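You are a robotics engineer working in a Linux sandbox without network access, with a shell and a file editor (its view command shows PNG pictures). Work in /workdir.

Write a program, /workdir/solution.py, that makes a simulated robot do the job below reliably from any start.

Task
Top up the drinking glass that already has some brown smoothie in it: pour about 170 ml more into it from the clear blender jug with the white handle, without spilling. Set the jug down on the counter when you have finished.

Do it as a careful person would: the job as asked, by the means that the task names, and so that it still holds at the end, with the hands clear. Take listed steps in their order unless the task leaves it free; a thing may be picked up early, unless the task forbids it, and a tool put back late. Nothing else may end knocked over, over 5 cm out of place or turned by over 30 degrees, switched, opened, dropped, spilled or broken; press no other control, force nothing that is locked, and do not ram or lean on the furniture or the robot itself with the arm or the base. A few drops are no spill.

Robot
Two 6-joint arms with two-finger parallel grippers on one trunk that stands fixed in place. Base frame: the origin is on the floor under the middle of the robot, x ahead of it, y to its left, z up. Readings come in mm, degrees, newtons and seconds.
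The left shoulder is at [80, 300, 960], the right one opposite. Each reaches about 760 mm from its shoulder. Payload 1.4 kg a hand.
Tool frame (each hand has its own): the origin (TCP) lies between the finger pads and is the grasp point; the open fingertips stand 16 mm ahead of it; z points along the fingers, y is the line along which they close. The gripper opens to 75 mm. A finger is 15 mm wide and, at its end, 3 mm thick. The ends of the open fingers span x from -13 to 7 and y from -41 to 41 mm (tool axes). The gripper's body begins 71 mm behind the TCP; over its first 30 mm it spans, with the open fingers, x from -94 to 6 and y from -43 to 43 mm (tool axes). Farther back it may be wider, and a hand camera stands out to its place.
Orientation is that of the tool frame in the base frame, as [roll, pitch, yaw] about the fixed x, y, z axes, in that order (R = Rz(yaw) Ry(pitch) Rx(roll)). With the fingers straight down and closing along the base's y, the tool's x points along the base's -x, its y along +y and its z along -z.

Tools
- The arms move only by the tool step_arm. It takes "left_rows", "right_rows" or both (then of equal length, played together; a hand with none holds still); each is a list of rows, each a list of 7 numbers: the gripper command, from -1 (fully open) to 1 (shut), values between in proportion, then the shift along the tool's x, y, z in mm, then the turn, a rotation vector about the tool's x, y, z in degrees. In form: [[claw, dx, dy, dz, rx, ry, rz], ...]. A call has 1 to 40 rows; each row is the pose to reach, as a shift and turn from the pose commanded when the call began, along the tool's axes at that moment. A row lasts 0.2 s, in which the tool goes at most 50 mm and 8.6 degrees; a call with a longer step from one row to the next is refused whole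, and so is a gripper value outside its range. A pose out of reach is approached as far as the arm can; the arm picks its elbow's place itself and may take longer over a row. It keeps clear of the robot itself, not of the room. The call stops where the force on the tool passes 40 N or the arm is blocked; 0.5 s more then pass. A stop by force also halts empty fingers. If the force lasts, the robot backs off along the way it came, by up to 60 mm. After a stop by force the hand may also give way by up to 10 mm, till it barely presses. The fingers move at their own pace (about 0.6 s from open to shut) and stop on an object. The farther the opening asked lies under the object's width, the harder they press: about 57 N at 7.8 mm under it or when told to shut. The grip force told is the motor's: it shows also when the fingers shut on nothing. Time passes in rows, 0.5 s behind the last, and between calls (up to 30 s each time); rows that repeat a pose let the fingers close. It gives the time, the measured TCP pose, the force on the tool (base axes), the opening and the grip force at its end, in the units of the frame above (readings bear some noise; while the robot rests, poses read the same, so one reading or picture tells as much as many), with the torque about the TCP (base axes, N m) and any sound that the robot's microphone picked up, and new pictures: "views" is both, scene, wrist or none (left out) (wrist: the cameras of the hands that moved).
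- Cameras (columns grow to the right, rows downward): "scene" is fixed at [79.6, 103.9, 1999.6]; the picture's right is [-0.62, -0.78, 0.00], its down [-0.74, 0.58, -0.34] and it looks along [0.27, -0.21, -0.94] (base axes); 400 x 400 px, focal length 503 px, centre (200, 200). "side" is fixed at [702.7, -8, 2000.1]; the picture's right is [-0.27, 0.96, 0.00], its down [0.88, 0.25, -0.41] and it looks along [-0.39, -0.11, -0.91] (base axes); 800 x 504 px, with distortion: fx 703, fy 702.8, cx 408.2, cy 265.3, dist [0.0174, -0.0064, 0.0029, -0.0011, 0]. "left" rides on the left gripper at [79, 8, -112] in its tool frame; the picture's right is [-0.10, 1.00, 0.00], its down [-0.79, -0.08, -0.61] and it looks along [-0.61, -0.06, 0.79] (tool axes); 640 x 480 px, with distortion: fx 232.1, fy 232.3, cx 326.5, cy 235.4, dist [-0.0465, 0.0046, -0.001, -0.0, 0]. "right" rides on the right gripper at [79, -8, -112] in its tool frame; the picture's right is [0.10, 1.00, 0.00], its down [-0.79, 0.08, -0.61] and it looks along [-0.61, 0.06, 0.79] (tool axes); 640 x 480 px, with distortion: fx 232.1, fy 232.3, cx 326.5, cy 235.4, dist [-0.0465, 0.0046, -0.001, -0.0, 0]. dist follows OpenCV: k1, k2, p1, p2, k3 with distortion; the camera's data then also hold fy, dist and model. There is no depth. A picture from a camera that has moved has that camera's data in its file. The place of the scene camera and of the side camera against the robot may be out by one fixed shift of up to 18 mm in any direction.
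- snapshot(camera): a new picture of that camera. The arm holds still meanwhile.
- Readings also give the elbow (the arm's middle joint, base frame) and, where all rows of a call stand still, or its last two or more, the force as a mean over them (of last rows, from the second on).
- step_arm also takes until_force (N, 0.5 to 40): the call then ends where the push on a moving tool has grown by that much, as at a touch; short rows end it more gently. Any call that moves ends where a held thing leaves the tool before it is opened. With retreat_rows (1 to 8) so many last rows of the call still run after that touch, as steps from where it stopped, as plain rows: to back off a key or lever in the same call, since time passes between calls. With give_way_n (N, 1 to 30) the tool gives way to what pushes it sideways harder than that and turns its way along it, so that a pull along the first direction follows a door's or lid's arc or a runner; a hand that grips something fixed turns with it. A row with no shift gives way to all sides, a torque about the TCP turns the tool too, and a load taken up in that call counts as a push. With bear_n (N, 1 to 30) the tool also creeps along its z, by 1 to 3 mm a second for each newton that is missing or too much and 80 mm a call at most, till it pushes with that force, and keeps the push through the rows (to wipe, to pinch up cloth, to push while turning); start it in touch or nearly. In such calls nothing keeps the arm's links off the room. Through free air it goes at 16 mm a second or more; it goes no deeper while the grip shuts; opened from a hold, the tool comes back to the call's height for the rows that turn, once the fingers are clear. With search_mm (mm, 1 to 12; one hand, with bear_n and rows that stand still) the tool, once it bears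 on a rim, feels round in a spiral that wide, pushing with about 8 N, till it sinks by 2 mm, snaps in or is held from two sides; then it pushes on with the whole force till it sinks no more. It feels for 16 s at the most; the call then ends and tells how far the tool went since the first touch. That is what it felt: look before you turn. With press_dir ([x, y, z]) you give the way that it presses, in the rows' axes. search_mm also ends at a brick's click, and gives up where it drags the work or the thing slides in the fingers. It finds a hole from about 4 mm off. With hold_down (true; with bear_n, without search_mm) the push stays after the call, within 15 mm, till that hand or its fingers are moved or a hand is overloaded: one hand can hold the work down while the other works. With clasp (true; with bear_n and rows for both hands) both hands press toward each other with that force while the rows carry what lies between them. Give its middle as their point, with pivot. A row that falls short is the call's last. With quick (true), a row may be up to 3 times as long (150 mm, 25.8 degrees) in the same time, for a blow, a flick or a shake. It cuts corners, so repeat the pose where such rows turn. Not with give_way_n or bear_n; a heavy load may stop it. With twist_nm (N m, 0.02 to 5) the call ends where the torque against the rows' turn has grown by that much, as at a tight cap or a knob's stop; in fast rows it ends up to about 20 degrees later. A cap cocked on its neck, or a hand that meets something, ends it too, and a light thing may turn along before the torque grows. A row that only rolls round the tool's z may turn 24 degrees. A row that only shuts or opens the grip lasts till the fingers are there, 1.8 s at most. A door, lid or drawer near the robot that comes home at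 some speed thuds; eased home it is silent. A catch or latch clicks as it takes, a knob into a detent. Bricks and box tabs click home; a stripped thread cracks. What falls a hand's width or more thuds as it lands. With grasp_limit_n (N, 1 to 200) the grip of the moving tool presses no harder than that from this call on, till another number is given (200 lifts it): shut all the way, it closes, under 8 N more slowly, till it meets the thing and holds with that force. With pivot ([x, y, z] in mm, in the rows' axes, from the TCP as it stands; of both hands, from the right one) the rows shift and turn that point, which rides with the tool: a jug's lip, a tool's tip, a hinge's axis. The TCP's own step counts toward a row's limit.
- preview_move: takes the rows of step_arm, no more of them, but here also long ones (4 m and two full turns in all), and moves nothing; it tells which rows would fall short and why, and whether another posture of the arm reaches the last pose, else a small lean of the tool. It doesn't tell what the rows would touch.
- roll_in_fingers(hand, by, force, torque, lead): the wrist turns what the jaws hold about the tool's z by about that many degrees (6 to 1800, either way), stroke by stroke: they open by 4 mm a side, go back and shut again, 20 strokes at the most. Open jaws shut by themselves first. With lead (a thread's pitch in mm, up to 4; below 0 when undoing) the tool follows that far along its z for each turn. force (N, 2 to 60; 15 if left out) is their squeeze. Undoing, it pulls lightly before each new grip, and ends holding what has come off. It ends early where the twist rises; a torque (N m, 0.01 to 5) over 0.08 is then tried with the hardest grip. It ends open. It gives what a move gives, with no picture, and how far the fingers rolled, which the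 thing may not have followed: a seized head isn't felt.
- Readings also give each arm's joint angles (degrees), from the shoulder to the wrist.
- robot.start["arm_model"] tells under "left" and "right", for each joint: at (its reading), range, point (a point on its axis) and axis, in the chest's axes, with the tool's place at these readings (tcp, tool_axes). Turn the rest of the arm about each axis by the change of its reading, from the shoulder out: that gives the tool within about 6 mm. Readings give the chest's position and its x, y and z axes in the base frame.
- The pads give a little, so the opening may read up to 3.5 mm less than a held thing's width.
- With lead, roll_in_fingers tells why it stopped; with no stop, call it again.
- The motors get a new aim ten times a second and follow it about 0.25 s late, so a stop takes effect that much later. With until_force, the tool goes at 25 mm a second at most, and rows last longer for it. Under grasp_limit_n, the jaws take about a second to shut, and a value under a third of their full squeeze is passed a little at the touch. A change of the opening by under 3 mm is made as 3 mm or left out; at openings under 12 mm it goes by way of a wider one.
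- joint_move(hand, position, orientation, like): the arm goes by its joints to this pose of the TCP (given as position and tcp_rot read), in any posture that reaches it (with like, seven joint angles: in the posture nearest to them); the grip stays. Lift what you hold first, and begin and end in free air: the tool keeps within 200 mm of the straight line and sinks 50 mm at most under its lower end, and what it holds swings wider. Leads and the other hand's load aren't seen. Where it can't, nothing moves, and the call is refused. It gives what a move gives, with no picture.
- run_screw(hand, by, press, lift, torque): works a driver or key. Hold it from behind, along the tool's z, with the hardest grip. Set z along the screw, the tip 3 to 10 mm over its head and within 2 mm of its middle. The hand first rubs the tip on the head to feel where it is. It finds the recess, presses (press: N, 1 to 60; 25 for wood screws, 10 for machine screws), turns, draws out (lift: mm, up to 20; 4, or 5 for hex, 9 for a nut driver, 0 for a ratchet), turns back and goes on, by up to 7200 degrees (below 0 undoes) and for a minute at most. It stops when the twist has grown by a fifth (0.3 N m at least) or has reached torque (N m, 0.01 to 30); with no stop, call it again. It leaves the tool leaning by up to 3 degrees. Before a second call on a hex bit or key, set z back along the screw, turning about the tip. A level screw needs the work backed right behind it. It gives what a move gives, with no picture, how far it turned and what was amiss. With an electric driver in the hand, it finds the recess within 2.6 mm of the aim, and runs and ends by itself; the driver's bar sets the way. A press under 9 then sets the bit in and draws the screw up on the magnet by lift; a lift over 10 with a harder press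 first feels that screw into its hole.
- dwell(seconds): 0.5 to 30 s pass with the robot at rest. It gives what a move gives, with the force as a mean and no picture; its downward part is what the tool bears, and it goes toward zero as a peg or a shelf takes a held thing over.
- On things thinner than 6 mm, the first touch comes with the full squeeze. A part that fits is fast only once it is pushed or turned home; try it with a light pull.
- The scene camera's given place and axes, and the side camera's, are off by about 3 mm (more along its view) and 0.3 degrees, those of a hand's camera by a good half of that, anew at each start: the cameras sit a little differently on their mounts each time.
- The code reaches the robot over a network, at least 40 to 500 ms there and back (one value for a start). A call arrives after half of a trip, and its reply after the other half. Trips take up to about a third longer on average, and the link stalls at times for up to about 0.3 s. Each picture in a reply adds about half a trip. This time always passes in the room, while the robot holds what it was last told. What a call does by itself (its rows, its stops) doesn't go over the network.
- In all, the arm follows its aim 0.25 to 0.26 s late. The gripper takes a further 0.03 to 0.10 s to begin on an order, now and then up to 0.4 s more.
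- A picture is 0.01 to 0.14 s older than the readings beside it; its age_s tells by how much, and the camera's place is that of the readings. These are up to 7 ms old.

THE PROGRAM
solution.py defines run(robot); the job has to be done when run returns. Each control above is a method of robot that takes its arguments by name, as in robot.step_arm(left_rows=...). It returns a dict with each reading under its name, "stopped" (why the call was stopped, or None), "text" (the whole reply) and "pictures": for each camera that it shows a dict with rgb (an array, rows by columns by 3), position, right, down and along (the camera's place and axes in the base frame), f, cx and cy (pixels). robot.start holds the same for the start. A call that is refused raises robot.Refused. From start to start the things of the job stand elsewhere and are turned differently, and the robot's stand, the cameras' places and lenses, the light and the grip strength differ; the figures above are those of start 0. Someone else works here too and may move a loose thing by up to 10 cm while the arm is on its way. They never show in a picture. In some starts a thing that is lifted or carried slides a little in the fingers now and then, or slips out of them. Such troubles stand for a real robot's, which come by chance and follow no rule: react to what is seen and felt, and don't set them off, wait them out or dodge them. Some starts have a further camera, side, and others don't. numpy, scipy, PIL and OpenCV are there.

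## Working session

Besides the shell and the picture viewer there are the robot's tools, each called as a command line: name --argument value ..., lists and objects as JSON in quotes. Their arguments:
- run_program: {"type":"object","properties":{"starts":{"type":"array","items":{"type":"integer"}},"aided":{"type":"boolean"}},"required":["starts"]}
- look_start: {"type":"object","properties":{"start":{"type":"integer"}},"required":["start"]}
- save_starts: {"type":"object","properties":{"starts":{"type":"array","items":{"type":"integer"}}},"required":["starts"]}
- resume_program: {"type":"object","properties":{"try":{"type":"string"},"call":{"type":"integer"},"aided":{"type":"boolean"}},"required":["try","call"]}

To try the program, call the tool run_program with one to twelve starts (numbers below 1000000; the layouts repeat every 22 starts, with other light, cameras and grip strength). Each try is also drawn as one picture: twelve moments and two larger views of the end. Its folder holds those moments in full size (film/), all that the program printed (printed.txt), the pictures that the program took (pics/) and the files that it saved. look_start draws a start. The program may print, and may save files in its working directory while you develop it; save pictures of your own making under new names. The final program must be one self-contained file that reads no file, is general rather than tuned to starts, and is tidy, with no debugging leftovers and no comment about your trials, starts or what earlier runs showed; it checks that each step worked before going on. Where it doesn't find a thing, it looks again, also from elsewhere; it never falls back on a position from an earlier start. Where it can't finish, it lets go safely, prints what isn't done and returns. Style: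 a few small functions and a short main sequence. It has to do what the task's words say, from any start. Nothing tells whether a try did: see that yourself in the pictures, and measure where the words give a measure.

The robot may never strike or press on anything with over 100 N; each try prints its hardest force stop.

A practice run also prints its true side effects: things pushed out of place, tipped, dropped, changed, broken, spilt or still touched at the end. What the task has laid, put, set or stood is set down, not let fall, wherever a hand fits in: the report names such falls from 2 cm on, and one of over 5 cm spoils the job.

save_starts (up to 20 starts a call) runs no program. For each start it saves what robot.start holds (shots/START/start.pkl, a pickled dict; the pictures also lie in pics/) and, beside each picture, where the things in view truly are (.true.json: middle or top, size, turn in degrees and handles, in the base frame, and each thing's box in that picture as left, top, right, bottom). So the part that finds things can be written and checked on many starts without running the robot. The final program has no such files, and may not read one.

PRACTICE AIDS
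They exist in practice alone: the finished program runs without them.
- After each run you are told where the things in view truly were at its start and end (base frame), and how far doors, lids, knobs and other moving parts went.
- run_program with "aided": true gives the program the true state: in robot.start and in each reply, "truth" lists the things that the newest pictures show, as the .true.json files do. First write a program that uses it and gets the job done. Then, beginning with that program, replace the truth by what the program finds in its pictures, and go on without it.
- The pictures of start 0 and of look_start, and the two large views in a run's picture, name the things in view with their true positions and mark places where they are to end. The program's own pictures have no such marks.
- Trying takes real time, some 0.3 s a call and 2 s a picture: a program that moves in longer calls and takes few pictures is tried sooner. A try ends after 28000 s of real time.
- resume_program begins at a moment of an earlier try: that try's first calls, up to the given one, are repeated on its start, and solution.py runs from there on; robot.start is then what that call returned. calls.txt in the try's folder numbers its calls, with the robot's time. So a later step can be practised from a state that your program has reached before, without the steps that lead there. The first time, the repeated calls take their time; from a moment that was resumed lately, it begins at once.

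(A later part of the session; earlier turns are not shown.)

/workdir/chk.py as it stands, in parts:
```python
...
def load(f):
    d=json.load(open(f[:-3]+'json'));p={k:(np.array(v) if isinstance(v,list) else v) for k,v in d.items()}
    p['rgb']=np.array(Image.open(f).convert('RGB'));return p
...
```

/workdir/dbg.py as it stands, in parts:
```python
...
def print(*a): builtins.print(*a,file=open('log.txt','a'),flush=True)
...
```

```bash
cd /workdir && sed -n 860,1330p solution.py
```

```text
    """A rest pose of the other hand that is out of the working hand's way."""
    arm, jug = step.arm, upright(*things.jug)
    end = upright(*step.place, step.yaw) if step.lookout is None else pour_pose(things.glass, step.yaw, 0)
    hands = [compose(pose, step.grip) for pose in [jug] + between(jug, end, 4)]
    hands += [drawn_back(hands[i], APPROACH) for i in (0, -1 if step.lookout is None else 0)]
    body = np.vstack([balls(arm, arm.joints(*hand)) for hand in hands])
    rests = [arm.other.goal, rest_pose(arm.other), rest_pose(arm.other, 2)]
    return max(rests, key=lambda q: min(25, ball_room(body, balls(arm.other, q))))


def inspect_pose(step, things):
    """On the way to the handle, looking down at the jug and the counter."""
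    arm, posts = step.arm, all_posts(things)
    handle, R = compose(upright(*things.jug), step.grip)
    near = handle - 110 * heading(bearing(R[:, 2])) + 30 * EZ
    for p in np.linspace(near, arm.pose(rest_pose(arm))[0], 15):
        q = arm.joints(p, aim(bearing(handle - p), 38))
        if slack(q) > 5 and post_room(balls(arm, q), posts) > 25:
            return q
    return rest_pose(arm)


# Looking round and reaching -----------------------------------------------------------------------

def views(arms):
    """Pictures of those hand cameras whose place could be found, and of the scene camera."""
    pics = [arm.look() for arm in arms]
    return [pic for pic in pics if pic["placed"]] + [snap(arms[0].robot, "scene")]


def survey(arms, known, first_view=0):
    """Draw both hands back and find the things; look from elsewhere till they show."""
    for view in range(first_view, first_view + 6):
        for arm in arms:
            with suppress(Retry):
                travel(arm, rest_pose(arm, view), all_posts(known) if known else [])
        things = find_things(views(arms), known)
        if things:
            return things
    raise GiveUp("the jug and the glass are not both seen standing on the counter")


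def require_glass(pics, things, jug):
    """Where the glass does not show in its place but elsewhere, note that place and break off."""
    if fit(pics, glass_outline, (things.glass, np.eye(3)), things.depth, [4, 4, 0, 0, 0, 0, 2])[2] < 0.22:
        glass, _, score = find_glass(pics, jug)
        if score > 0.33 and norm(glass[0] - things.glass) > 15:
            things.glass[:] = glass[0]
            raise Retry("the glass has been moved")


def inspect(step, things):
    """Go near the handle and see that nothing has been moved meanwhile."""
    travel(step.arm.other, idle_pose(step, things), all_posts(things))
    travel(step.arm, inspect_pose(step, things), all_posts(things))
    pics, known = views((step.arm, step.arm.other)), upright(*things.jug)
    jug, _, score = best_fit(fit(pics, whole_jug_outline, pose, things.level, [6, 6, 0, 0, 0, 4, 2])
                             for pose in [known] + jug_guesses(pics, known[0]))
    if score < 0.22 or norm(jug[0] - known[0]) > 15 or norm(rotvec(jug[1] @ known[1].T)) > 10:
        raise Retry("the jug is no longer where it was")
    require_glass(pics, things, jug)
    things.jug[:] = stance(jug)


def close_in(step, things):
    """Bring the open fingers round the handle, sighting it on the way."""
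    arm, jug = step.arm, upright(*things.jug)
    for back in (APPROACH, 48):
        arm.line(*drawn_back(compose(jug, step.grip), back))
        arm.settle()
        pics, spread = [arm.look(False)], [9, 9, 8, 2.5, 2.5, 3, 1]
        jug, _, score = best_fit(fit(pics, jug_outline, raised(jug, by), things.level, spread, GRIP_POINT, 60)
                                 for by in (0, 15, -15))
        if score < 0.3:
            raise Retry("the handle is not before the hand")
    arm.line(*compose(jug, step.grip), step=20)
    arm.settle()


def reach_handle(step, things):
    """Stand off before the handle and close in on it; where that fails, back out the same way."""
    before = drawn_back(compose(upright(*things.jug), step.grip), APPROACH)
    step.arm.grip(AJAR)
    travel(step.arm, step.arm.joints(*before), all_posts(things))
    try:
        close_in(step, things)
    except Retry:
        step.arm.line(*before)
        raise


# Holding and carrying the jug ---------------------------------------------------------------------

# Specks of equal volume that fill the jug.
INSIDE = RANDOM.uniform([-62, -62, JUG_SHAPE[0]], [62, 62, JUG_HEIGHT], (40000, 3))
SPECK = np.ptp(INSIDE, axis=0).prod() / len(INSIDE) / 1000
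INSIDE = INSIDE[norm(INSIDE[:, :2]) < radius(JUG_SHAPE, INSIDE[:, 2]) - INSET]


def surface_height(millilitres, up):
    """How far this much smoothie reaches along the vertical, given in the jug's axes."""
    return np.sort(INSIDE @ up)[int(millilitres / SPECK)]


def brim_tilt(millilitres):
    """The tilt at which this much smoothie comes up to the spout."""
    for tilt in np.arange(30, 88, 0.5):
        up = turn(EY, tilt)[2]
        if surface_height(max(millilitres, 0), up) > (LIP - 10 * EX) @ up:
            break
    return tilt


def lip_of(jug):
    return jug[0] + jug[1] @ LIP


def foot_of(jug):
    """The lowest point of the jug's foot."""
    return jug[0] - jug[1] @ heading(bearing(jug[1][2])) * radius(JUG_WALL, 0)


def foot_at(jug, height):
    """The jug with the lowest point of its foot this high over the counter."""
    return raised(jug, COUNTER + height - foot_of(jug)[2])


def rocked(jug, share):
    """A leaning jug, rocked back onto its foot by this share of its tilt."""
    axis = unit(np.cross(jug[1][:, 2], EZ))
    return foot_at(compose(about(foot_of(jug), turn(axis, share * tilt_of(jug))), jug), 0)


def swung(jug, spin):
    """The jug turned about the point where it is held."""
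    return compose(jug, about(GRIP_POINT, turn(spin, 1)))


def sight_jug(pics, last, planned, millilitres, usual, edge):
    """Pose and score of the held jug; sought ever farther from where it was till it scores about as usual."""
    slipped = (swung(planned, spin) for spin in product((-20, 0, 20), (0, 12, 24, 36), (-44, -22, 0, 22, 44)))
    sunk = (jug for jug in slipped if abs(foot_of(jug)[2] - COUNTER) < 16 or foot_of(jug)[0] < edge - 20)
    best = (None, 0.13)
    for guesses, swing, doubt, enough in (([last], 2.5, 0, 0.92), ([planned, swung(planned, 14 * EY)], 7, 0.02, 0.8),
                                          (sunk, 8, 0.07, 0)):
        for guess in guesses:
            level, spread = surface_height(millilitres, guess[1][2]), [4, 4, 6, swing, swing, swing, 3]
            jug, _, score = fit(pics, whole_jug_outline, guess, level, spread, GRIP_POINT)
            best = max(best, (jug, score - doubt), key=lambda seen: seen[1])
        if best[1] > enough * max(usual, 0.2):
            break
    return best


class Load:
    """The jug in one hand; grip is the tool in the jug's axes, as last seen."""

    def __init__(self, step, things):
        self.arm, self.grip, self.planned, self.edge = step.arm, step.grip, step.grip, things.edge
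        self.home = self.target = upright(*things.jug)
        self.content, self.trouble, self.pics, self.score = volume(JUG_SHAPE, things.level), None, [], 0.25

    def pose(self):
        return compose(self.arm.pose(), undo(self.grip))

    def swing(self):
        return norm(rotvec(self.grip[1] @ self.planned[1].T))

    def sunk(self):
        """Whether the jug has slipped in the fingers till its foot is down at the counter."""
        return self.swing() > 21 and foot_of(self.pose())[2] < COUNTER + 8

    def fallen(self):
        """Whether the jug has left the fingers, or has sunk where it can be stood up inside the counter's edge."""
        return self.arm.empty() or self.sunk() and rocked(self.pose(), 1)[0][0] > self.edge + 15

    def joints(self, jug, weight):
        """Joint angles for this pose; at the joints' limits the jug's turn gives way first, its place last."""
        def misfit(q):
            p, R = compose(self.arm.pose(q), undo(self.grip))
            return np.r_[p - jug[0], rotvec(R @ jug[1].T) * [3, 3, 0.5]]

        q = self.arm.joints(*compose(jug, self.grip))
        give = weight * sag(self.arm.side, q, self.arm.centre)
        low, high = LOW + 2 + np.maximum(give, 0), HIGH - 2 + np.minimum(give, 0)
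        return least_squares(misfit, np.clip(q, low + 0.1, high - 0.1), bounds=(low, high)).x

    def steer(self, jug, share):
        """Bring the jug to this pose, bearing this share of its weight."""
        self.target, self.arm.centre = jug, mass_centre(jug, self.grip)
        weight = share * (5 + 0.0105 * self.content)
        try:
            self.arm.go(self.joints(jug, weight), weight)
        except Retry as trouble:
            self.trouble = trouble

    def hoist(self, jug):
        """Lift a jug that has sunk at the counter's edge, and bring it over this pose with its foot well clear."""
        start = self.pose()
        for pose in [start] + between(start, jug, 3):
            self.steer(foot_at(pose, 45), 1)

    def move(self, jug, share=1.0, gain=0.5):
        """Steer a jug that has not fallen; gain trims away the error that is left."""
        if not self.fallen():
            if self.sunk() and tilt_of(self.pose()) > 12:
                self.hoist(jug)
            self.steer(jug, share)
            self.arm.trim = self.arm.trim + gain * np.clip(self.arm.goal - self.arm.q, -1.5, 1.5)

    def sight(self, pic):
        """The jug's pose by the other hand's picture, the scene camera's and this hand's; None if unseen."""
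        body, planned = balls(self.arm, self.arm.q), compose(self.arm.pose(), undo(self.planned))
        self.pics = [hide(pic, body), hide(snap(self.arm.robot, "scene"), body)]
        pics = self.pics + [self.arm.look(False)]
        jug, self.score = sight_jug(pics, self.pose(), planned, self.content, self.score, self.edge)
        if not jug:
            self.trouble = Retry("the jug is not to be seen in the fingers")
        return jug

    def check(self, pic=None):
        """See how the jug sits in the fingers."""
        self.arm.rest()
        jug = self.sight(pic or self.arm.other.look(False))
        if jug:
            self.grip = compose(undo(jug), self.arm.pose())
        return jug

    def require_firm(self):
        if self.trouble:
            raise self.trouble
        if self.arm.empty() or self.arm.force < 25 or self.arm.gap > 21:
            raise Retry("the handle does not sit firmly in the fingers")
        if self.swing() > 21 or norm(self.grip[0] - self.planned[0]) > 35:
            raise Retry("the jug has slid in the fingers")


def slide_jug(load, place, yaw):
    """Draw the jug to this place and turn it there, with its foot on the counter."""
    start = load.pose()
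    spot = np.r_[start[0][:2] + place - load.home[0][:2], start[0][2]]
    corners = [start, (spot, start[1]), (spot, turn(EZ, yaw)), (spot, turn(EZ, yaw))]
    for a, b in zip(corners, corners[1:]):
        for pose in between(a, b, strides(a, b, 30)):
            load.move(pose, 0.3, 0.3)
            load.require_firm()
    load.arm.trim = np.zeros(6)
    load.move(load.pose(), 0, 0)


def pick_up(load):
    """Take the jug's weight over bit by bit, and see that it has come up with the hand."""
    start = load.pose()
    for share, lift in ((0.3, 0), (0.6, 2), (0.88, 4), (1, LIFT)):
        load.move(raised(start, lift), share, 0)
        load.require_firm()
    for _ in range(2):
        load.check()
        load.require_firm()
        load.move(raised(load.home, LIFT))


def carry(load, glass, jug):
    """Carry the jug low round the glass to this pose, stopping for a look at it after each stride."""
    for pose in way_round(glass, load.target, jug, strides(load.target, jug)):
        if load.fallen():
            return
        load.move(pose)
        load.check()
        yield


def put_down(load, glass):
    """Take the jug to its home, lower it onto the counter and hand its weight over."""
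    load.check()
    for _ in carry(load, glass, raised(load.home, LIFT)):
        pass
    for lift in (10, 4):
        load.move(raised(load.home, lift), 1, 0)
    trim = load.arm.trim
    for share in (0.8, 0.55, 0.3, 0):
        load.arm.trim = share * trim
        load.move(load.home, share, 0)


def stand_up(load):
    """See that the jug stands; where it leans on the fingers, go with its handle as it rocks back onto its foot.

    It may swivel in the fingers or sit fast, so the wrist by turns follows its last degrees and keeps still.
    """
    for wrist_turn in (15, 0, 15):
        jug, hand, load.arm.trim = load.check() or load.pose(), load.arm.pose()[1], np.zeros(6)
        if load.arm.empty() or tilt_of(jug) < 6 and load.arm.weight < 2:
            return
        for share in np.linspace(0, 1, int(tilt_of(jug) / 7) + 2)[1:]:
            pose = rocked(jug, share)
            if tilt_of(pose) >= wrist_turn:
                load.grip = (load.grip[0], pose[1].T @ hand)
            load.steer(pose, 0.15)


def let_go(arm):
    """Free the handle and draw the fingers straight back from where they are."""
    if not arm.empty():
        arm.grip(AJAR)
    arm.goal, arm.weight, arm.trim = arm.q, 0.0, np.zeros(6)
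    arm.line(*drawn_back(arm.pose(), APPROACH))


# Pouring ------------------------------------------------------------------------------------------

class Watch:
    """The free hand's camera at its lookout. Keeps the glass's place and level as this camera has them."""

    def __init__(self, load, lookout, things):
        self.arm, self.glass, self.depth = load.arm.other, things.glass, things.depth
        travel(self.arm, lookout, glass_post(self.glass), [placed(load.pose(), JUG_BALLS)])
        self.arm.settle()
        self.arm.rest()
        self.look(True)

    def look(self, anew):
        """Millilitres in the glass. Anew, the camera's place and the glass's are found afresh."""
        if anew:
            self.view = self.arm.look()
        else:
            self.view = dict(self.view, rgb=snap(self.arm.robot, self.arm.name)["rgb"])
            del self.view["colours"]
        spread = [6, 6, 3, 0, 0, 0, 2] if anew else [1, 1, 1, 0, 0, 0, 6]
        glass, self.depth, score = fit([self.view], glass_outline, (self.glass, np.eye(3)), self.depth, spread)
        if score < 0.2:
            raise Retry("the glass is not to be seen where it was")
        self.glass = glass[0] if anew else self.glass
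        return volume(GLASS_SHAPE, self.depth)


def take_aim(load, watch, yaw):
    """Tilt the jug till the smoothie is nearly at the spout, with the lip over the glass."""
    last = brim_tilt(load.content) - 6
    for i, tilt in enumerate([*np.linspace(0, last, 7), *[last] * 6]):
        load.move(pour_pose(watch.glass, yaw, tilt))
        watch.look(True)
        if tilt > 40:
            load.arm.look()
        jug = load.check(watch.view)
        load.require_firm()
        if i > 6 and norm(lip_of(jug) - lip_of(pour_pose(watch.glass, yaw, tilt))) < 9:
            return
    raise Retry("the lip is not seen to come to rest over the glass")


def hold_lip(load, watch):
    """Keep the lip over the glass should the jug slide a little in the fingers."""
    guess, jug = load.pose(), load.sight(watch.view)
    if not jug or norm(lip_of(jug) - lip_of(load.target)) > 25:
        raise Retry("the jug has shifted over the glass")
    load.grip = (load.grip[0] - 0.3 * (lip_of(jug) - lip_of(guess)) @ guess[1], load.grip[1])
    load.require_firm()


def pour(load, watch, yaw, goal):
    """Tilt on, keeping a gentle stream, till the glass is about to hold the goal; then stop the stream."""
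    tilt, amount, rate = tilt_of(load.target), watch.look(False), 0
    total, limit = load.content + amount, brim_tilt(load.content + amount - goal) + 6
    while amount + 0.8 * rate < goal:
        if goal - amount > 20 + 3 * rate:
            hold_lip(load, watch)
        tilt += np.clip(0.07 * (np.clip((goal - amount) / 5, 7, 18) - rate), -3, 1.2)
        if tilt > limit:
            raise Retry("the level in the glass does not rise as it should")
        then, had = load.arm.time, amount
        load.move(pour_pose(watch.glass, yaw, tilt), gain=0.3)
        amount = watch.look(False)
        rate, load.content = (amount - had) / (load.arm.time - then), total - amount
    for _ in range(2):
        load.move(pour_pose(watch.glass, yaw, tilt - 5))


def fill_glass(load, step, things, wanted):
    """Pour so many millilitres under the other hand's eye, and right the jug again."""
    glass, idle = things.glass, step.arm.other.goal
    try:
        watch = Watch(load, step.lookout, things)
        glass, goal = watch.glass, watch.look(False) + wanted
        take_aim(load, watch, step.yaw)
        for _ in range(3):
            if watch.look(False) > goal - 6:
                return
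            pour(load, watch, step.yaw, goal)
    finally:
        tilt = tilt_of(load.target)
        for tilt in np.linspace(tilt, 0, int(tilt / 11) + 2)[1:]:
            load.check()
            load.move(pour_pose(glass, step.yaw, tilt))
        travel(step.arm.other, idle, glass_post(glass), [placed(load.pose(), JUG_BALLS)])


# Main sequence ------------------------------------------------------------------------------------

def wake(robot):
    """Both arms, with hands that stand low drawn up clear of the counter."""
    reference = speckles(robot.start["pictures"]["scene"])
    arms = left, right = Arm(robot, "left", reference), Arm(robot, "right", reference)
    left.other, right.other = right, left
    for arm in arms:
        if arm.q[2] > 105:
            with suppress(Retry):
                arm.line(arm.pose()[0] + [-30, 0, 130], arm.pose()[1])
    return arms


def serve(load, step, things, wanted):
    """Lift the jug, pour from it, and set it down again whatever happens."""
    try:
        pick_up(load)
        for _ in carry(load, things.glass, pour_pose(things.glass, step.yaw, 0)):
            load.require_firm()
            require_glass(load.pics, things, load.pose())
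        fill_glass(load, step, things, wanted)
    finally:
        put_down(load, things.glass)
        stand_up(load)


def use_jug(step, things, wanted):
    """Take the handle, pour or slide the jug round for a better grip, and let go."""
    reach_handle(step, things)
    load = Load(step, things)
    try:
        step.arm.grip(SHUT)
        load.require_firm()
        if step.lookout is None:
            slide_jug(load, step.place, step.yaw)
        else:
            serve(load, step, things, wanted)
    finally:
        things.jug[:] = stance(load.target)
        let_go(step.arm)


def take_step(arms, things, wanted, failed):
    """Plan and do one step, noting it if it fails; tells whether it was a pour that went through."""
    step = Step(0)
    try:
        step = next_step(arms, things, failed)
        inspect(step, things)
        use_jug(step, things, wanted)
    except Retry as trouble:
        print("Looking again:", trouble)
        failed.append(step)
        return False
    return step.lookout is not None


def run(robot):
    arms, added, failed = wake(robot), 0, []
    try:
        things = survey(arms, None)
        before = volume(GLASS_SHAPE, things.depth)
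        for _ in range(14):
            poured = take_step(arms, things, AMOUNT - added, failed)
            things = survey(arms, things, len(failed))
            added = volume(GLASS_SHAPE, things.depth) - before
            if added > AMOUNT - (30 if poured else 15):
                print(f"Done: about {added:.0f} ml poured into the glass, and the jug stands on the counter.")
                return
        raise GiveUp("the steps keep failing")
    except GiveUp as trouble:
        print(f"Not done: {trouble}. About {added:.0f} of the {AMOUNT:.0f} ml were last seen added to the glass.")
```

```bash
cd /workdir && python - <<'E'
from PIL import Image, ImageDraw
import glob,os
d='runs/074_start72616/pics/'
rs=[126,132,136,140,144,148,152,156,160,164]
ls=[130,134,138,142,146,150,154,158,162,166]
M=Image.new('RGB',(400*5,300*4))
for i,(r,l) in enumerate(zip(rs,ls)):
    for k,(n,c) in enumerate(((r,'right'),(l,'left'))):
        im=Image.open(f'{d}{n:03d}_{c}.png').convert('RGB').resize((400,300))
        ImageDraw.Draw(im).text((4,4),f'{n} {c}',fill=(255,255,0))
        M.paste(im,(i%5*400,(i//5*2+k)*300))
M.save('v/f72616.png')
E
```

```text
(no output)
```

View /workdir/v/f72616.png

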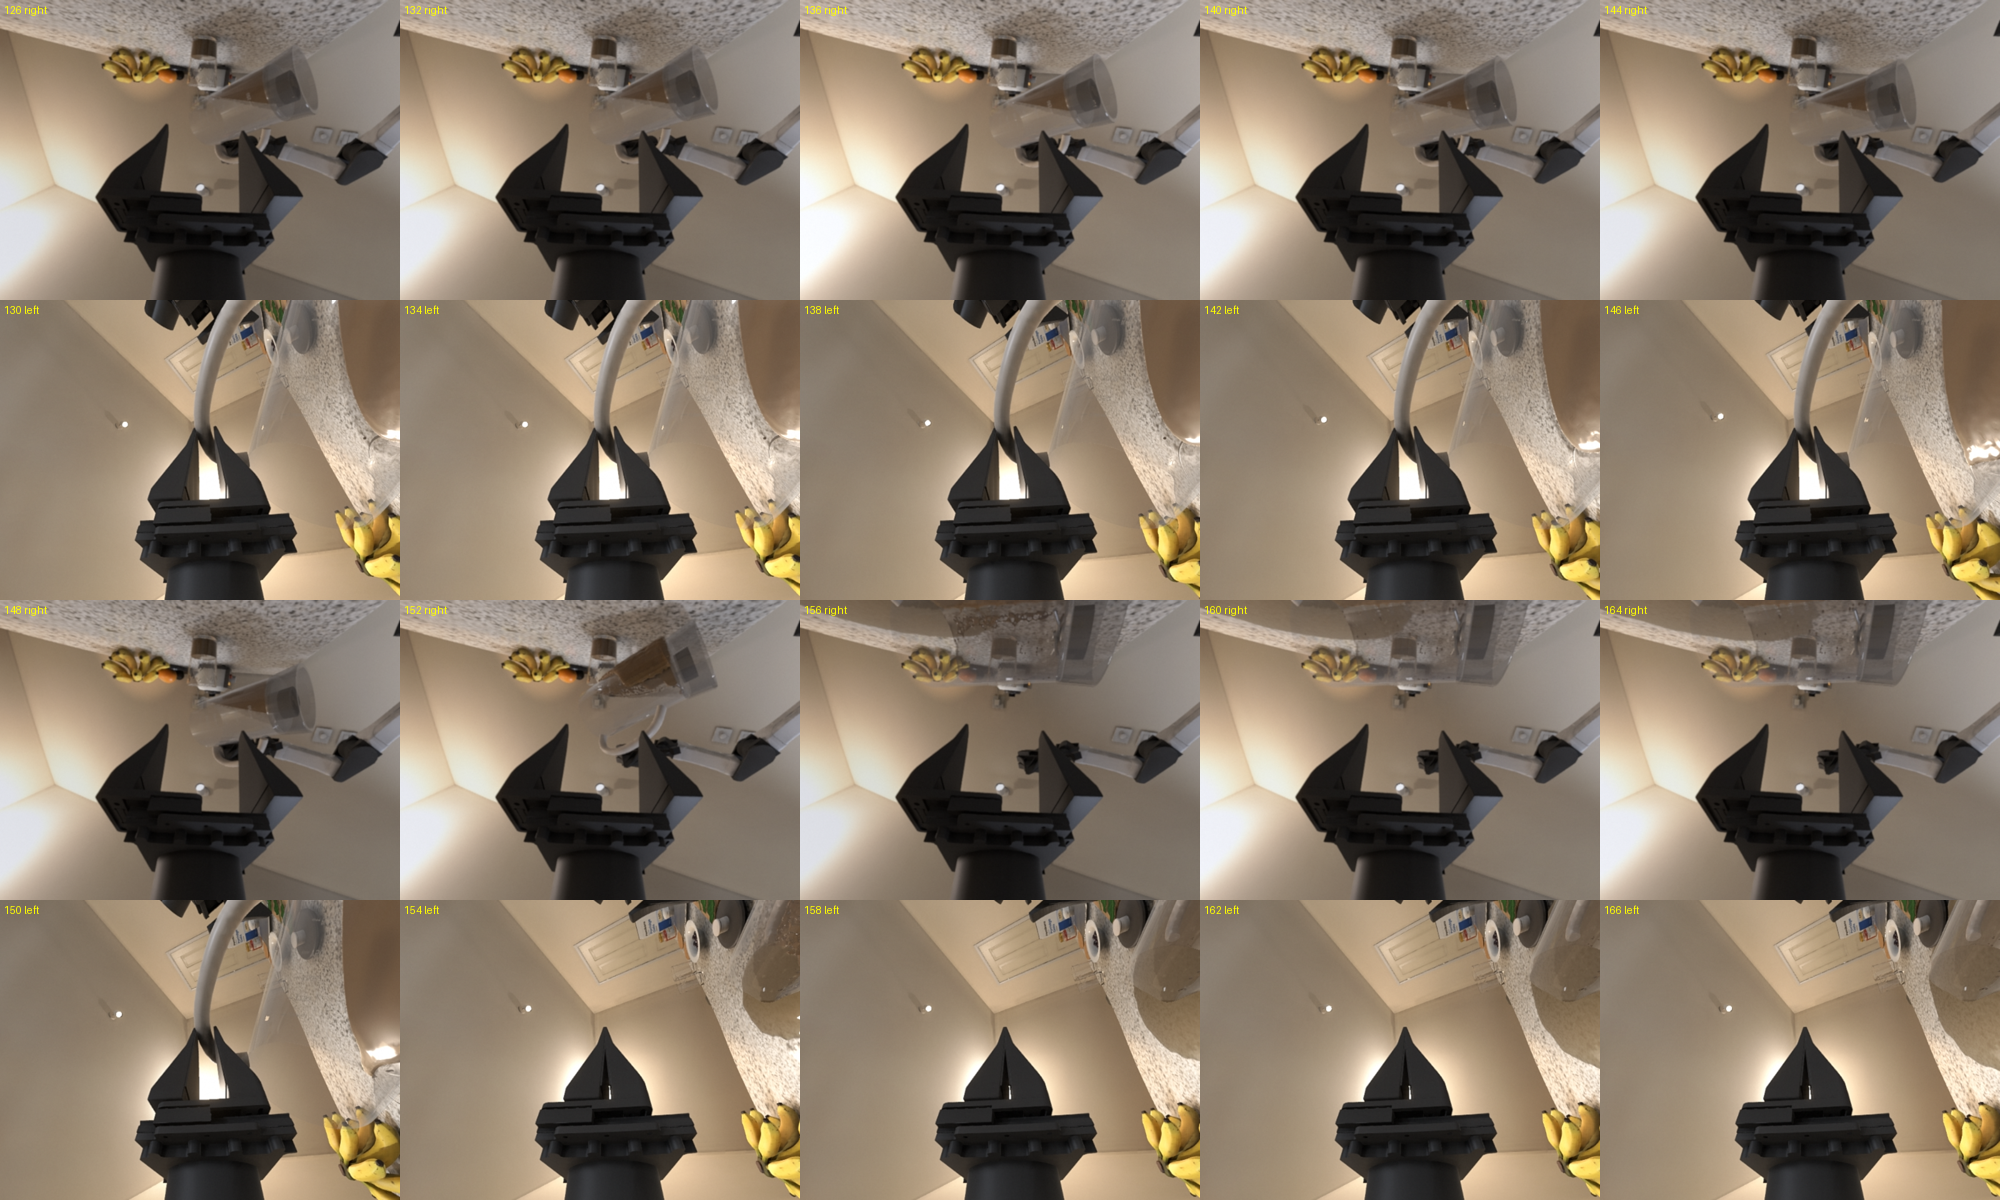

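```bash
cd /workdir && python - <<'E'
from PIL import Image, ImageDraw
import glob,os
d='runs/074_start72616/pics/'
ls=[27,42,47,53,63,78,91,96,101,106,112,118,124,130,134,138,142,146,150,154]
M=Image.new('RGB',(360*5,360*4))
for i,n in enumerate(ls):
    im=Image.open(f'{d}{n:03d}_left.png').convert('RGB').crop((270,160,390,280)).resize((360,360),Image.BICUBIC)
    ImageDraw.Draw(im).text((4,4),f'{n}',fill=(255,255,0))
    M.paste(im,(i%5*360,(i//5)*360))
M.save('v/f72616b.png')
E
```

```text
(no output)
```

View /workdir/v/f72616b.png

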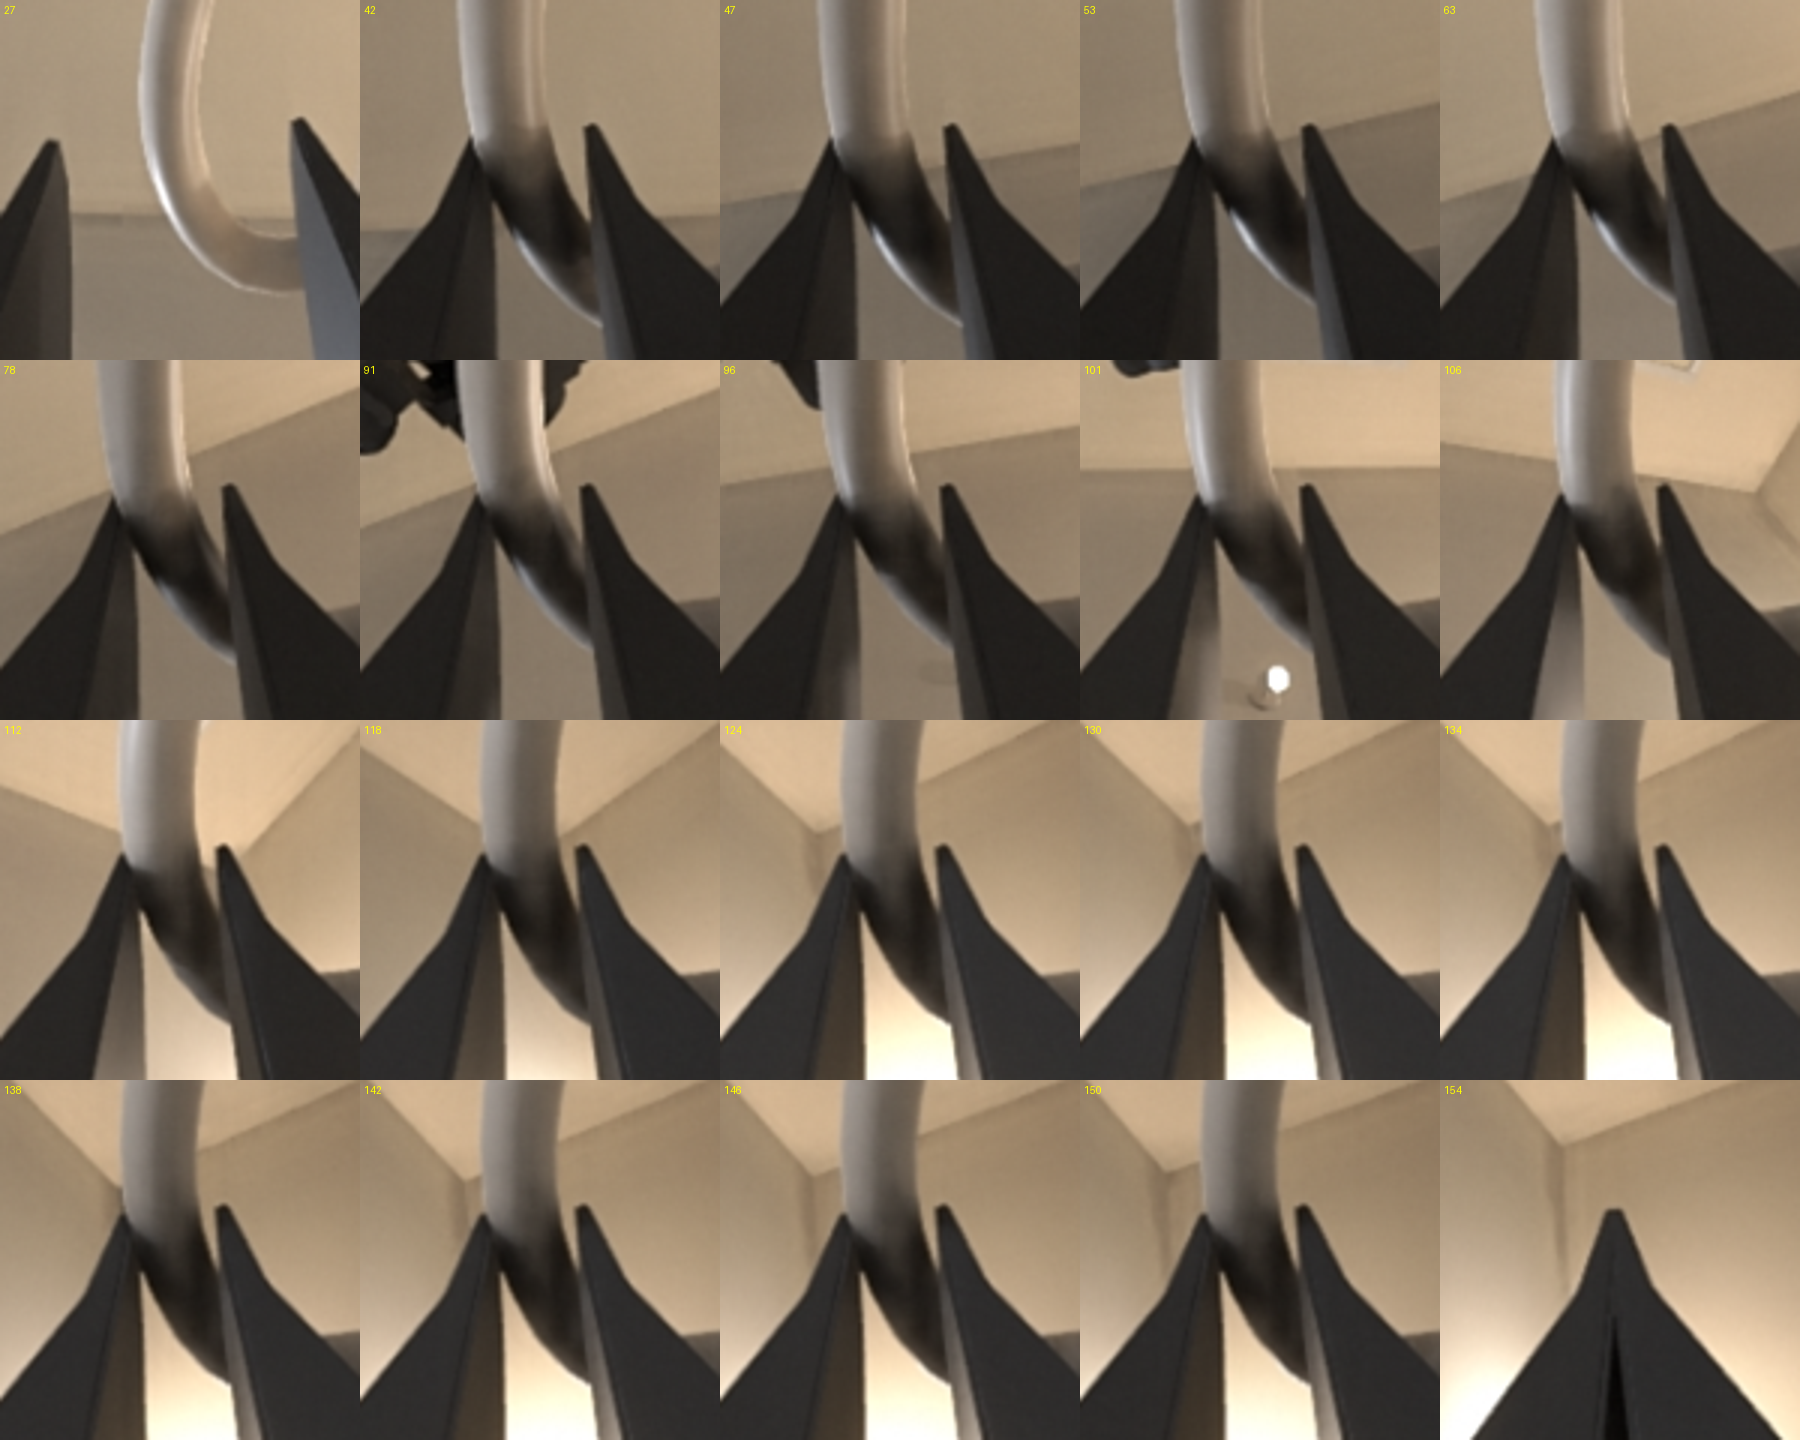

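```bash
cd /workdir && ls *.md *.txt 2>/dev/null; grep -h "return GRIP_POINT\|GRIP_POINT +" runs/*/solution.py | sort | uniq -c; cat mk.sh fin.sh; cat dbg.py | head -120; ls runs | cut -d_ -f1 | uniq -c | tail -30
```

```text
     28     return GRIP_POINT + 3 * R[:, 2], R
    191     return GRIP_POINT + 5 * R[:, 2], R
     77     return GRIP_POINT - R @ HOLD, R
#!/bin/bash
# mk.sh extra.py -> solution.py ; always refreshes S.py (library only)
for f in src/[a-y]_*.py; do cat $f; echo; echo; done > S.py
if [ -n "$1" ]; then cat S.py $1 > solution.py; fi
#!/bin/bash
./mk.sh; python -c "open('solution.py','w').write(open('S.py').read().rstrip()+'\n')"; python -c "import solution" && md5sum solution.py
import builtins,pickle,traceback
np.set_printoptions(precision=1,suppress=True,linewidth=200)
def print(*a): builtins.print(*a,file=open('log.txt','a'),flush=True)
DBG={'t':0,'truth':[],'rec':[],'jug':None,'glass':None}
def true_jug(t):
    c=np.array(t['centre']);h=np.array(t['handles'][0])
    def res(x):
        R=turn(EZ,x[0])@turn(EY,x[1])@turn(EX,x[2])
        return np.r_[(c+R@[-90,0,54]-h)/0.5,((bearing(R[:,0])-t['yaw']+180)%360-180)/0.3,(np.degrees(np.arccos(R[2,2]))-t['tilt'])/0.3]
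    x=min((least_squares(res,[t['yaw'],s*t['tilt']+.1,0.1]) for s in (1,-1)),key=lambda r:r.cost).x
    R=turn(EZ,x[0])@turn(EY,x[1])@turn(EX,x[2]);return c-R@[-27,0,122.5],R
class Spy:
    def __init__(s,r): s.r=r;s.start=r.start;s.Refused=r.Refused;s.note(r.start)
    def note(s,rep):
        DBG['t']=rep.get('t',DBG['t'])
        if 't' in rep: DBG['rep']=rep
        for t in rep.get('truth') or []:
            if 'jug' in t['name']: DBG['jug']=t
            if 'patterned' in t['name']: DBG['glass']=np.r_[t['centre'][:2],940]
        if rep.get('stopped'): print('  STOPPED',rep['t'],rep['stopped'])
        if 'thud' in rep.get('text',''): print('  SOUND',rep['t'],rep['text'][-200:])
    def __getattr__(s,k):
        def f(**a):
            if 'like' in a: DBG['cmd']=np.delete(a['like'],2)
            rep=getattr(s.r,k)(**a);s.note(rep);return rep
        return f
def wrap(owner,name,after):
    f=owner[name] if isinstance(owner,dict) else getattr(owner,name)
    def g(*a,**k):
        r=f(*a,**k);after(r,*a,**k);return r
    if isinstance(owner,dict): owner[name]=g
    else: setattr(owner,name,g)
def slim(p): return {k:v for k,v in p.items() if k!='colours'}
def tj():
    t=DBG['jug'];return f"true yaw {t['yaw']} tilt {t['tilt']} {t['centre']}" if t else ''
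GL=globals();SC=[];NS=[1]
FITS=[];PICS={}
import zlib
def keep(p):
    k=(zlib.crc32(p['rgb'][::8,::8].tobytes()),zlib.crc32(p['hidden'][::4,::4].tobytes()) if 'hidden' in p else 0,zlib.crc32(np.array(p['position']).tobytes()))
    if k not in PICS:
        PICS[k]={n:v for n,v in slim(p).items() if n not in('rgb','hidden')}
        for n in('rgb','hidden'):
            if n in p: f=f'tmp_{len(PICS)}{n}.npy';np.save(f,p[n]);PICS[k][n]=f
    return k
def a_fit(r,pics,outline,pose,level,*a,**k):
    SC.append(round(float(r[2]),2))
    FITS.append(dict(t=DBG['t'],pics=[keep(p) for p in pics],outline=outline.__name__,start=(pose,level),args=a,result=r,jug=DBG['jug'],glass=DBG['glass']))
wrap(GL,'fit',a_fit)
_go=Arm.go
MOVES=[]
def go(s,*a,**k):
    q0=s.q.copy()
    try: _go(s,*a,**k)
    finally:
        w=s.weight*sag(s.side,s.goal,s.centre);rel=''
        if s.gap<40 and DBG['jug'] and 'grip' in DBG:
            j=true_jug(DBG['jug']);g=compose(undo(j),s.pose());rel=f"inhand {g[0]-DBG['grip'][0]} {rotvec(DBG['grip'][1]@g[1].T)} foot {j[0][2]-940-50*np.sin(np.radians(tilt_of(j))):.0f} tilt {tilt_of(j):.0f}"
        MOVES.append((s.side,q0,s.goal.copy(),w,s.trim.copy(),s.q.copy(),s.weight,DBG.get('cmd')))
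        builtins.print(f"{DBG['t']:.1f}",s.name[0],'goal',s.goal.round().astype(int),'q-goal',s.q-s.goal,'err',s.pose()[0]-s.pose(s.goal)[0],'w',round(s.weight,1),'gap',s.gap,DBG['rep'][s.name+'_grasp_force'],rel,file=open('moves.txt','a'))
Arm.go=go
def a_find(r,pics,known=None):
    if r:
        DBG.setdefault('first',r);DBG['last']=r
        if DBG['jug']: DBG['off']=r.glass-DBG['glass']
    print(f"{DBG['t']:.0f} find",len(pics),sorted(SC[-26:-14])[::-1][:3],max(SC[-14:]),*( [r.jug,round(r.level,1),r.glass[:2],round(r.depth,1)] if r else [None]),tj(),DBG['glass'])
wrap(GL,'find_things',a_find)
def a_step(st,*a):
    z=(turn(EY,-GRIP_LEAN)@st.grip[1])[:,2];b=bearing(z);print(f"PLAN {st.arm.name[0].upper()}{'+' if b<0 else '-'} p{np.degrees(np.arcsin(-z[2])):.0f} s{90-abs(b):.0f} {'POUR' if st.lookout is not None else 'turn'} {(st.yaw+180)%360-180:.0f} ({st.cost:.2f})",'' if st.place is None else (st.place-a[1].jug[:2]).round());DBG['grip']=st.grip
wrap(GL,'next_step',a_step)
wrap(GL,'inspect',lambda r,*a:print(f"{DBG['t']:.0f} inspect",SC[-6:]))
wrap(GL,'require_glass',lambda r,*a:FITS[-2]['outline']=='glass_outline' and FITS[-9]['outline']=='glass_outline' and print(f"{DBG['t']:.0f} glass low",SC[-15],max(SC[-14:])))
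wrap(GL,'reach_handle',lambda r,*a:print(f"{DBG['t']:.0f} reach",SC[-6:],best_fit(f['result'] for f in FITS[-3:])[0][0],tj()))
def terr(j):
    if not DBG['jug']: return ''
    T=true_jug(DBG['jug']);return f"err {j[0]-T[0]-DBG['off']} {rotvec(T[1].T@j[1])}"
def lip_true():
    if not DBG['jug']: return ''
    j=true_jug(DBG['jug']);return j[0]+j[1]@LIP-DBG['glass']
def a_sight(j,s,pic):
    FITS[-1]['all']=FITS[-1]['pics'];FITS[-1]['planned']=compose(s.arm.pose(),undo(s.planned));w=DBG.get('w')
    if not j: return print(f"{DBG['t']:.0f} sight None",SC[-NS[0]:],tj())
    g=compose(undo(j),s.arm.pose());tt=DBG['jug'] and DBG['jug']['tilt']
    if w and pic is w.view: print(f"{DBG['t']:.1f} lip",SC[-NS[0]-1:],int(pic['placed']),f"{w.depth:.1f} ml {volume(GLASS_SHAPE,w.depth):.0f} tilt {tilt_of(s.target):.1f} {tilt_of(j):.1f}",tt,'seen',lip_of(j)-w.glass,'true',lip_true(),g[0]-DBG['grip'][0],rotvec(DBG['grip'][1]@g[1].T))
    else: print(f"{DBG['t']:.0f} check",SC[-NS[0]:],'gap',s.arm.gap,g[0]-DBG['grip'][0],rotvec(DBG['grip'][1]@g[1].T),terr(j),tt)
_sight=Load.sight
def sight(s,pic):
    n=len(SC);r=_sight(s,pic);NS[0]=min(4,len(SC)-n);SC[-4:]=SC[-4:] if len(SC)-n<=4 else [len(SC)-n]+sorted(SC[n:])[-3:];a_sight(r,s,pic)
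    if OWN and (DBG.setdefault('k',0)%2==0):
        a=s.arm;keep=a.model.copy(),list(a.records);own=a.look();a.model,a.records=keep
        own['modelpose']=a.pose();PICS[id(own['rgb'])]=own;FITS[-1]['own']=id(own['rgb'])
    DBG['k']=DBG.get('k',0)+1
    return r
OWN=False
Load.sight=sight
wrap(Watch,'look',lambda r,w,a:DBG.update(w=w))
_pour=pour
def pour(load,watch,yaw,goal):
    print(f"{DBG['t']:.0f} POUR brim {brim_tilt(load.content)} have {volume(GLASS_SHAPE,watch.depth):.0f} goal {goal:.0f}");DBG['w']=watch;_pour(load,watch,yaw,goal)
wrap(GL,'fill_glass',lambda r,*a:print(f"{DBG['t']:.0f} filled {DBG['w'].depth:.1f} ml {volume(GLASS_SHAPE,DBG['w'].depth):.0f}"))
_run=run
def run(robot):
    try: _run(Spy(robot))
    except Exception: print(*traceback.format_exc().splitlines()[-1:],[f.name for f in traceback.extract_tb(__import__('sys').exc_info()[2])],SC[-2:])
    a,b=DBG.get('first'),DBG.get('last')
    print('END',DBG['t'],a and f'glass +{volume(GLASS_SHAPE,b.depth)-volume(GLASS_SHAPE,a.depth):.0f} jug -{volume(JUG_SHAPE,a.level)-volume(JUG_SHAPE,b.level):.0f}')
    pickle.dump((FITS,{k:{n:cv2.imencode('.png',np.load(v))[1] if n in ('rgb','hidden') else v for n,v in slim(p).items()} for k,p in PICS.items()}),open('rec.pkl','wb'))
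    pickle.dump(MOVES,open('moves.pkl','wb'))
    import glob,os,resource
    for f in glob.glob('tmp_*.npy'): os.remove(f)
    print('MEM',resource.getrusage(resource.RUSAGE_SELF).ru_maxrss//1024)
      6 045
      6 046
     12 047
     12 048
      6 049
     12 050
     10 051
     12 052
      1 053
      1 054
     12 055
     12 056
      3 057
      3 058
      6 059
     12 060
     12 061
      1 062
      6 063
     12 064
      1 065
      1 066
      1 067
     12 068
      1 069
      4 070
      8 071
      6 072
     12 073
     12 074
```

```bash
cd /workdir && cat dbg2.py; cat emu.py; grep -l "slid in the\|sit firmly\|left the tool\|shifted over" runs/*/printed.txt | while read f; do echo $f $(grep -h "Looking again" $f | cut -c1-90 | tr '\n' '|'); done
```

```text
def _getattr(s,k):
    def f(**a):
        if 'like' in a: DBG['cmd']=np.delete(a['like'],2)
        try: rep=getattr(s.r,k)(**a)
        except s.r.Refused as e:
            r=DBG['rep'];print(f"{DBG['t']:.0f} REFUSED",a.get('hand'),DBG['cmd'],'L',np.delete(r['left_joint angles'],2),'R',np.delete(r['right_joint angles'],2),[f.name for f in traceback.extract_stack()[-9:-1] if f.name not in('g','go','f')]);raise
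        s.note(rep);return rep
    return f
Spy.__getattr__=_getattr
EM={'n':0,'done':False}
_move=Load.move
class Stop(Exception): pass
def move(s,jug,share=1.0,gain=0.5):
    _move(s,jug,share,gain);a=s.arm
    if share==1 and not EM['done']:
        EM['n']+=1
        if EM['n']==EM.setdefault('at',int(abs(a.robot.start['left_position'][0])*10)%8+3):
            EM['done']=True;rows={a.name+'_rows':[[1,0,0,0,0,0,0]]*4};w=a.weight
            a.robot.step_arm(grasp_limit_n=3,**{a.name+'_rows':[[0.1,0,0,0,0,0,0]]});a.go(a.goal);a.robot.step_arm(**rows);a.go(a.goal);print('EMU at',EM['n'],a.gap,a.force)
            a.robot.step_arm(grasp_limit_n=200,**rows);a.go(a.goal)
Load.move=move
def _run(robot):
    arms=wake(robot);things=survey(arms,None);failed=[]
    for _ in range(4):
        take_step(arms,things,170,failed)
        things=survey(arms,things)
        if EM['done']: next_step(arms,things,failed);return
def pour(*a): raise Retry('test ends')
_su=stand_up
def stand_up(load): print('STAND',tj(),load.edge);_su(load);print('STOOD',tj())
_hoist=Load.hoist
def hoist(s,jug): print(f"{DBG['t']:.0f} HOIST",rocked(s.pose(),1)[0],s.edge);_hoist(s,jug)
Load.hoist=hoist
runs/005_start4/printed.txt
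runs/048_start365865/printed.txt Looking again: the handle does not sit firmly in the fingers|
runs/048_start615931/printed.txt Looking again: the jug has slid in the fingers|
runs/048_start846598/printed.txt Looking again: the jug has slid in the fingers|
runs/052_start271062/printed.txt Looking again: the jug has slid in the fingers|
runs/052_start318240/printed.txt Looking again: the handle does not sit firmly in the fingers|Looking again: the jug has slid in the fingers|
runs/052_start65637/printed.txt Looking again: the left arm did not get there: stopped (left hand): the held thing left th|
runs/052_start986825/printed.txt Looking again: the jug has slid in the fingers|
runs/055_start712893/printed.txt Looking again: the handle does not sit firmly in the fingers|
runs/055_start896057/printed.txt Looking again: the jug has slid in the fingers|Looking again: the handle does not sit firmly in the fingers|
runs/060_start191114/printed.txt Looking again: the jug has slid in the fingers|
runs/060_start298370/printed.txt Looking again: the handle does not sit firmly in the fingers|
runs/060_start699150/printed.txt Looking again: the jug has slid in the fingers|
runs/064_start886253/printed.txt Looking again: the jug has slid in the fingers|
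runs/073_start136398/printed.txt Looking again: the jug has slid in the fingers|
runs/073_start414052/printed.txt Looking again: the jug has slid in the fingers|
runs/074_start72616/printed.txt Looking again: the right arm did not get there: stopped (left hand): the held thing left t|
runs/074_start97307/printed.txt Looking again: the jug has slid in the fingers|
```

```bash
cd /workdir && cat > solution.py <<'E'
def run(robot):
    def show(tag, r):
        print(tag, r.get('t'), r.get('left_finger_gap'), r.get('left_grasp_force'), r.get('left_ft_force'), r.get('left_moment'), r.get('left_tcp_rot'), r.get('stopped'))
    show('start', robot.start)
    for i in range(6):
        show('snap', robot.snapshot(camera='left'))
    for i in range(5):
        show('move', robot.step_arm(left_rows=[[1,0,0,0,0,0,1.0]], views='wrist'))
        show('snap', robot.snapshot(camera='right'))
E
```

```text
(no output)
```

resume_program --try "runs/074_start72616" --call 143 --aided true

```text
start 72616: the program ran to its end; ended at 130 s after 16 calls; force stops 0; side effects: jug tipped; spilled 404 ml or g; something was spilt; picture: runs/075_start72616/film.png
truly, at the start (base frame, mm): blender jug middle [511.0, -63.0, 1063.0], turned -2.0 degrees; patterned glass middle [672.0, 222.0, 997.0], turned 171.0 degrees; top left drawer middle [624.0, 495.0, 813.0], slid to 0.0 (shut 0.0, open 475.0)
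truly, at the end (base frame, mm): blender jug middle [608.0, 10.0, 990.0], turned 91.0 degrees; patterned glass middle [672.0, 222.0, 997.0], turned 171.0 degrees; blender lid middle [780.0, -220.0, 964.0], turned -90.0 degrees; spinach leaf middle [768.0, -324.0, 959.0], turned 21.0 degrees; spinach leaf middle [693.0, -363.0, 960.0], turned -101.0 degrees; spinach leaf middle [767.0, -391.0, 959.0], turned 38.0 degrees; wooden board middle [735.0, -422.0, 948.0], turned -90.0 degrees
truly, parts that move: top left drawer slides from 0 (shut) to 475 (open) mm: 0 at the start, 0 to 0 on the way, 0 at the end
start 119.7 16.4 57.3 [-6.5, -0.8, -12.1] [0.34, -0.28, 0.04] [-84.6, 22.2, -153.0] None
snap None None None None None None None
snap None None None None None None None
snap None None None None None None None
snap None None None None None None None
snap None None None None None None None
snap None None None None None None None
move 122.9 16.4 56.3 [-5.0, -1.9, -10.7] [0.28, -0.2, 0.04] [-84.4, 22.9, -152.9] None
snap None None None None None None None
move 124.3 16.4 56.6 [-3.7, -0.4, -9.6] [0.31, -0.19, 0.05] [-84.5, 23.8, -152.8] None
snap None None None None None None None
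move 125.7 16.4 57.3 [-6.7, -2.1, -13.0] [0.29, -0.28, 0.0] [-84.5, 24.5, -152.8] None
snap None None None None None None None
move 127.9 0.0 39.6 [0.5, -0.7, -0.3] [-0.01, 0.01, 0.0] [-81.7, 27.0, -150.3] stopped in row 1 (left hand): the held thing left the tool; the commanded pose is now the measured one
snap None None None None None None None
move 129.3 0.0 39.0 [6.0, 1.3, 2.2] [-0.03, 0.0, -0.08] [-81.5, 28.0, -150.1] None
snap None None None None None None None
```

```bash
cd /workdir && ls runs/075_start72616/pics runs/075_start72616/film; cat runs/075_start72616/calls.txt | tail -18; python - <<'E'
import json,glob
for f in sorted(glob.glob('runs/075_start72616/pics/*.true.json'))[-12:]:
    for t in json.load(open(f)):
        if isinstance(t,dict) and 'jug' in t.get('name',''): print(f[-22:],{k:v for k,v in t.items() if k in('centre','yaw','tilt','handles')})
E
```

```text
runs/075_start72616/film:
00_0s.png
01_19s.png
02_30s.png
03_41s.png
04_53s.png
05_63s.png
06_75s.png
07_86s.png
08_98s.png
09_110s.png
10_123s.png
11_130s.png

runs/075_start72616/pics:
163_left.json
163_left.png
164_left.json
164_left.png
165_left.json
165_left.png
166_left.json
166_left.png
167_left.json
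167_left.png
168_left.json
168_left.png
169_left.json
169_left.png
170_left.json
170_left.png
172_right.json
172_right.png
173_left.json
173_left.png
174_right.json
174_right.png
175_left.json
175_left.png
176_right.json
176_right.png
177_left.json
177_left.png
178_right.json
178_right.png
179_left.json
179_left.png
180_right.json
180_right.png
142 119.4 s snapshot
143 119.7 s snapshot
144 120.1 s snapshot
145 120.4 s snapshot
146 120.8 s snapshot
147 121.1 s snapshot
148 121.4 s snapshot
149 121.8 s snapshot
150 122.9 s step_arm
151 123.3 s snapshot
152 124.3 s step_arm
153 124.6 s snapshot
154 125.7 s step_arm
155 126.0 s snapshot
156 127.9 s step_arm
157 128.2 s snapshot
158 129.3 s step_arm
159 129.6 s snapshot
```

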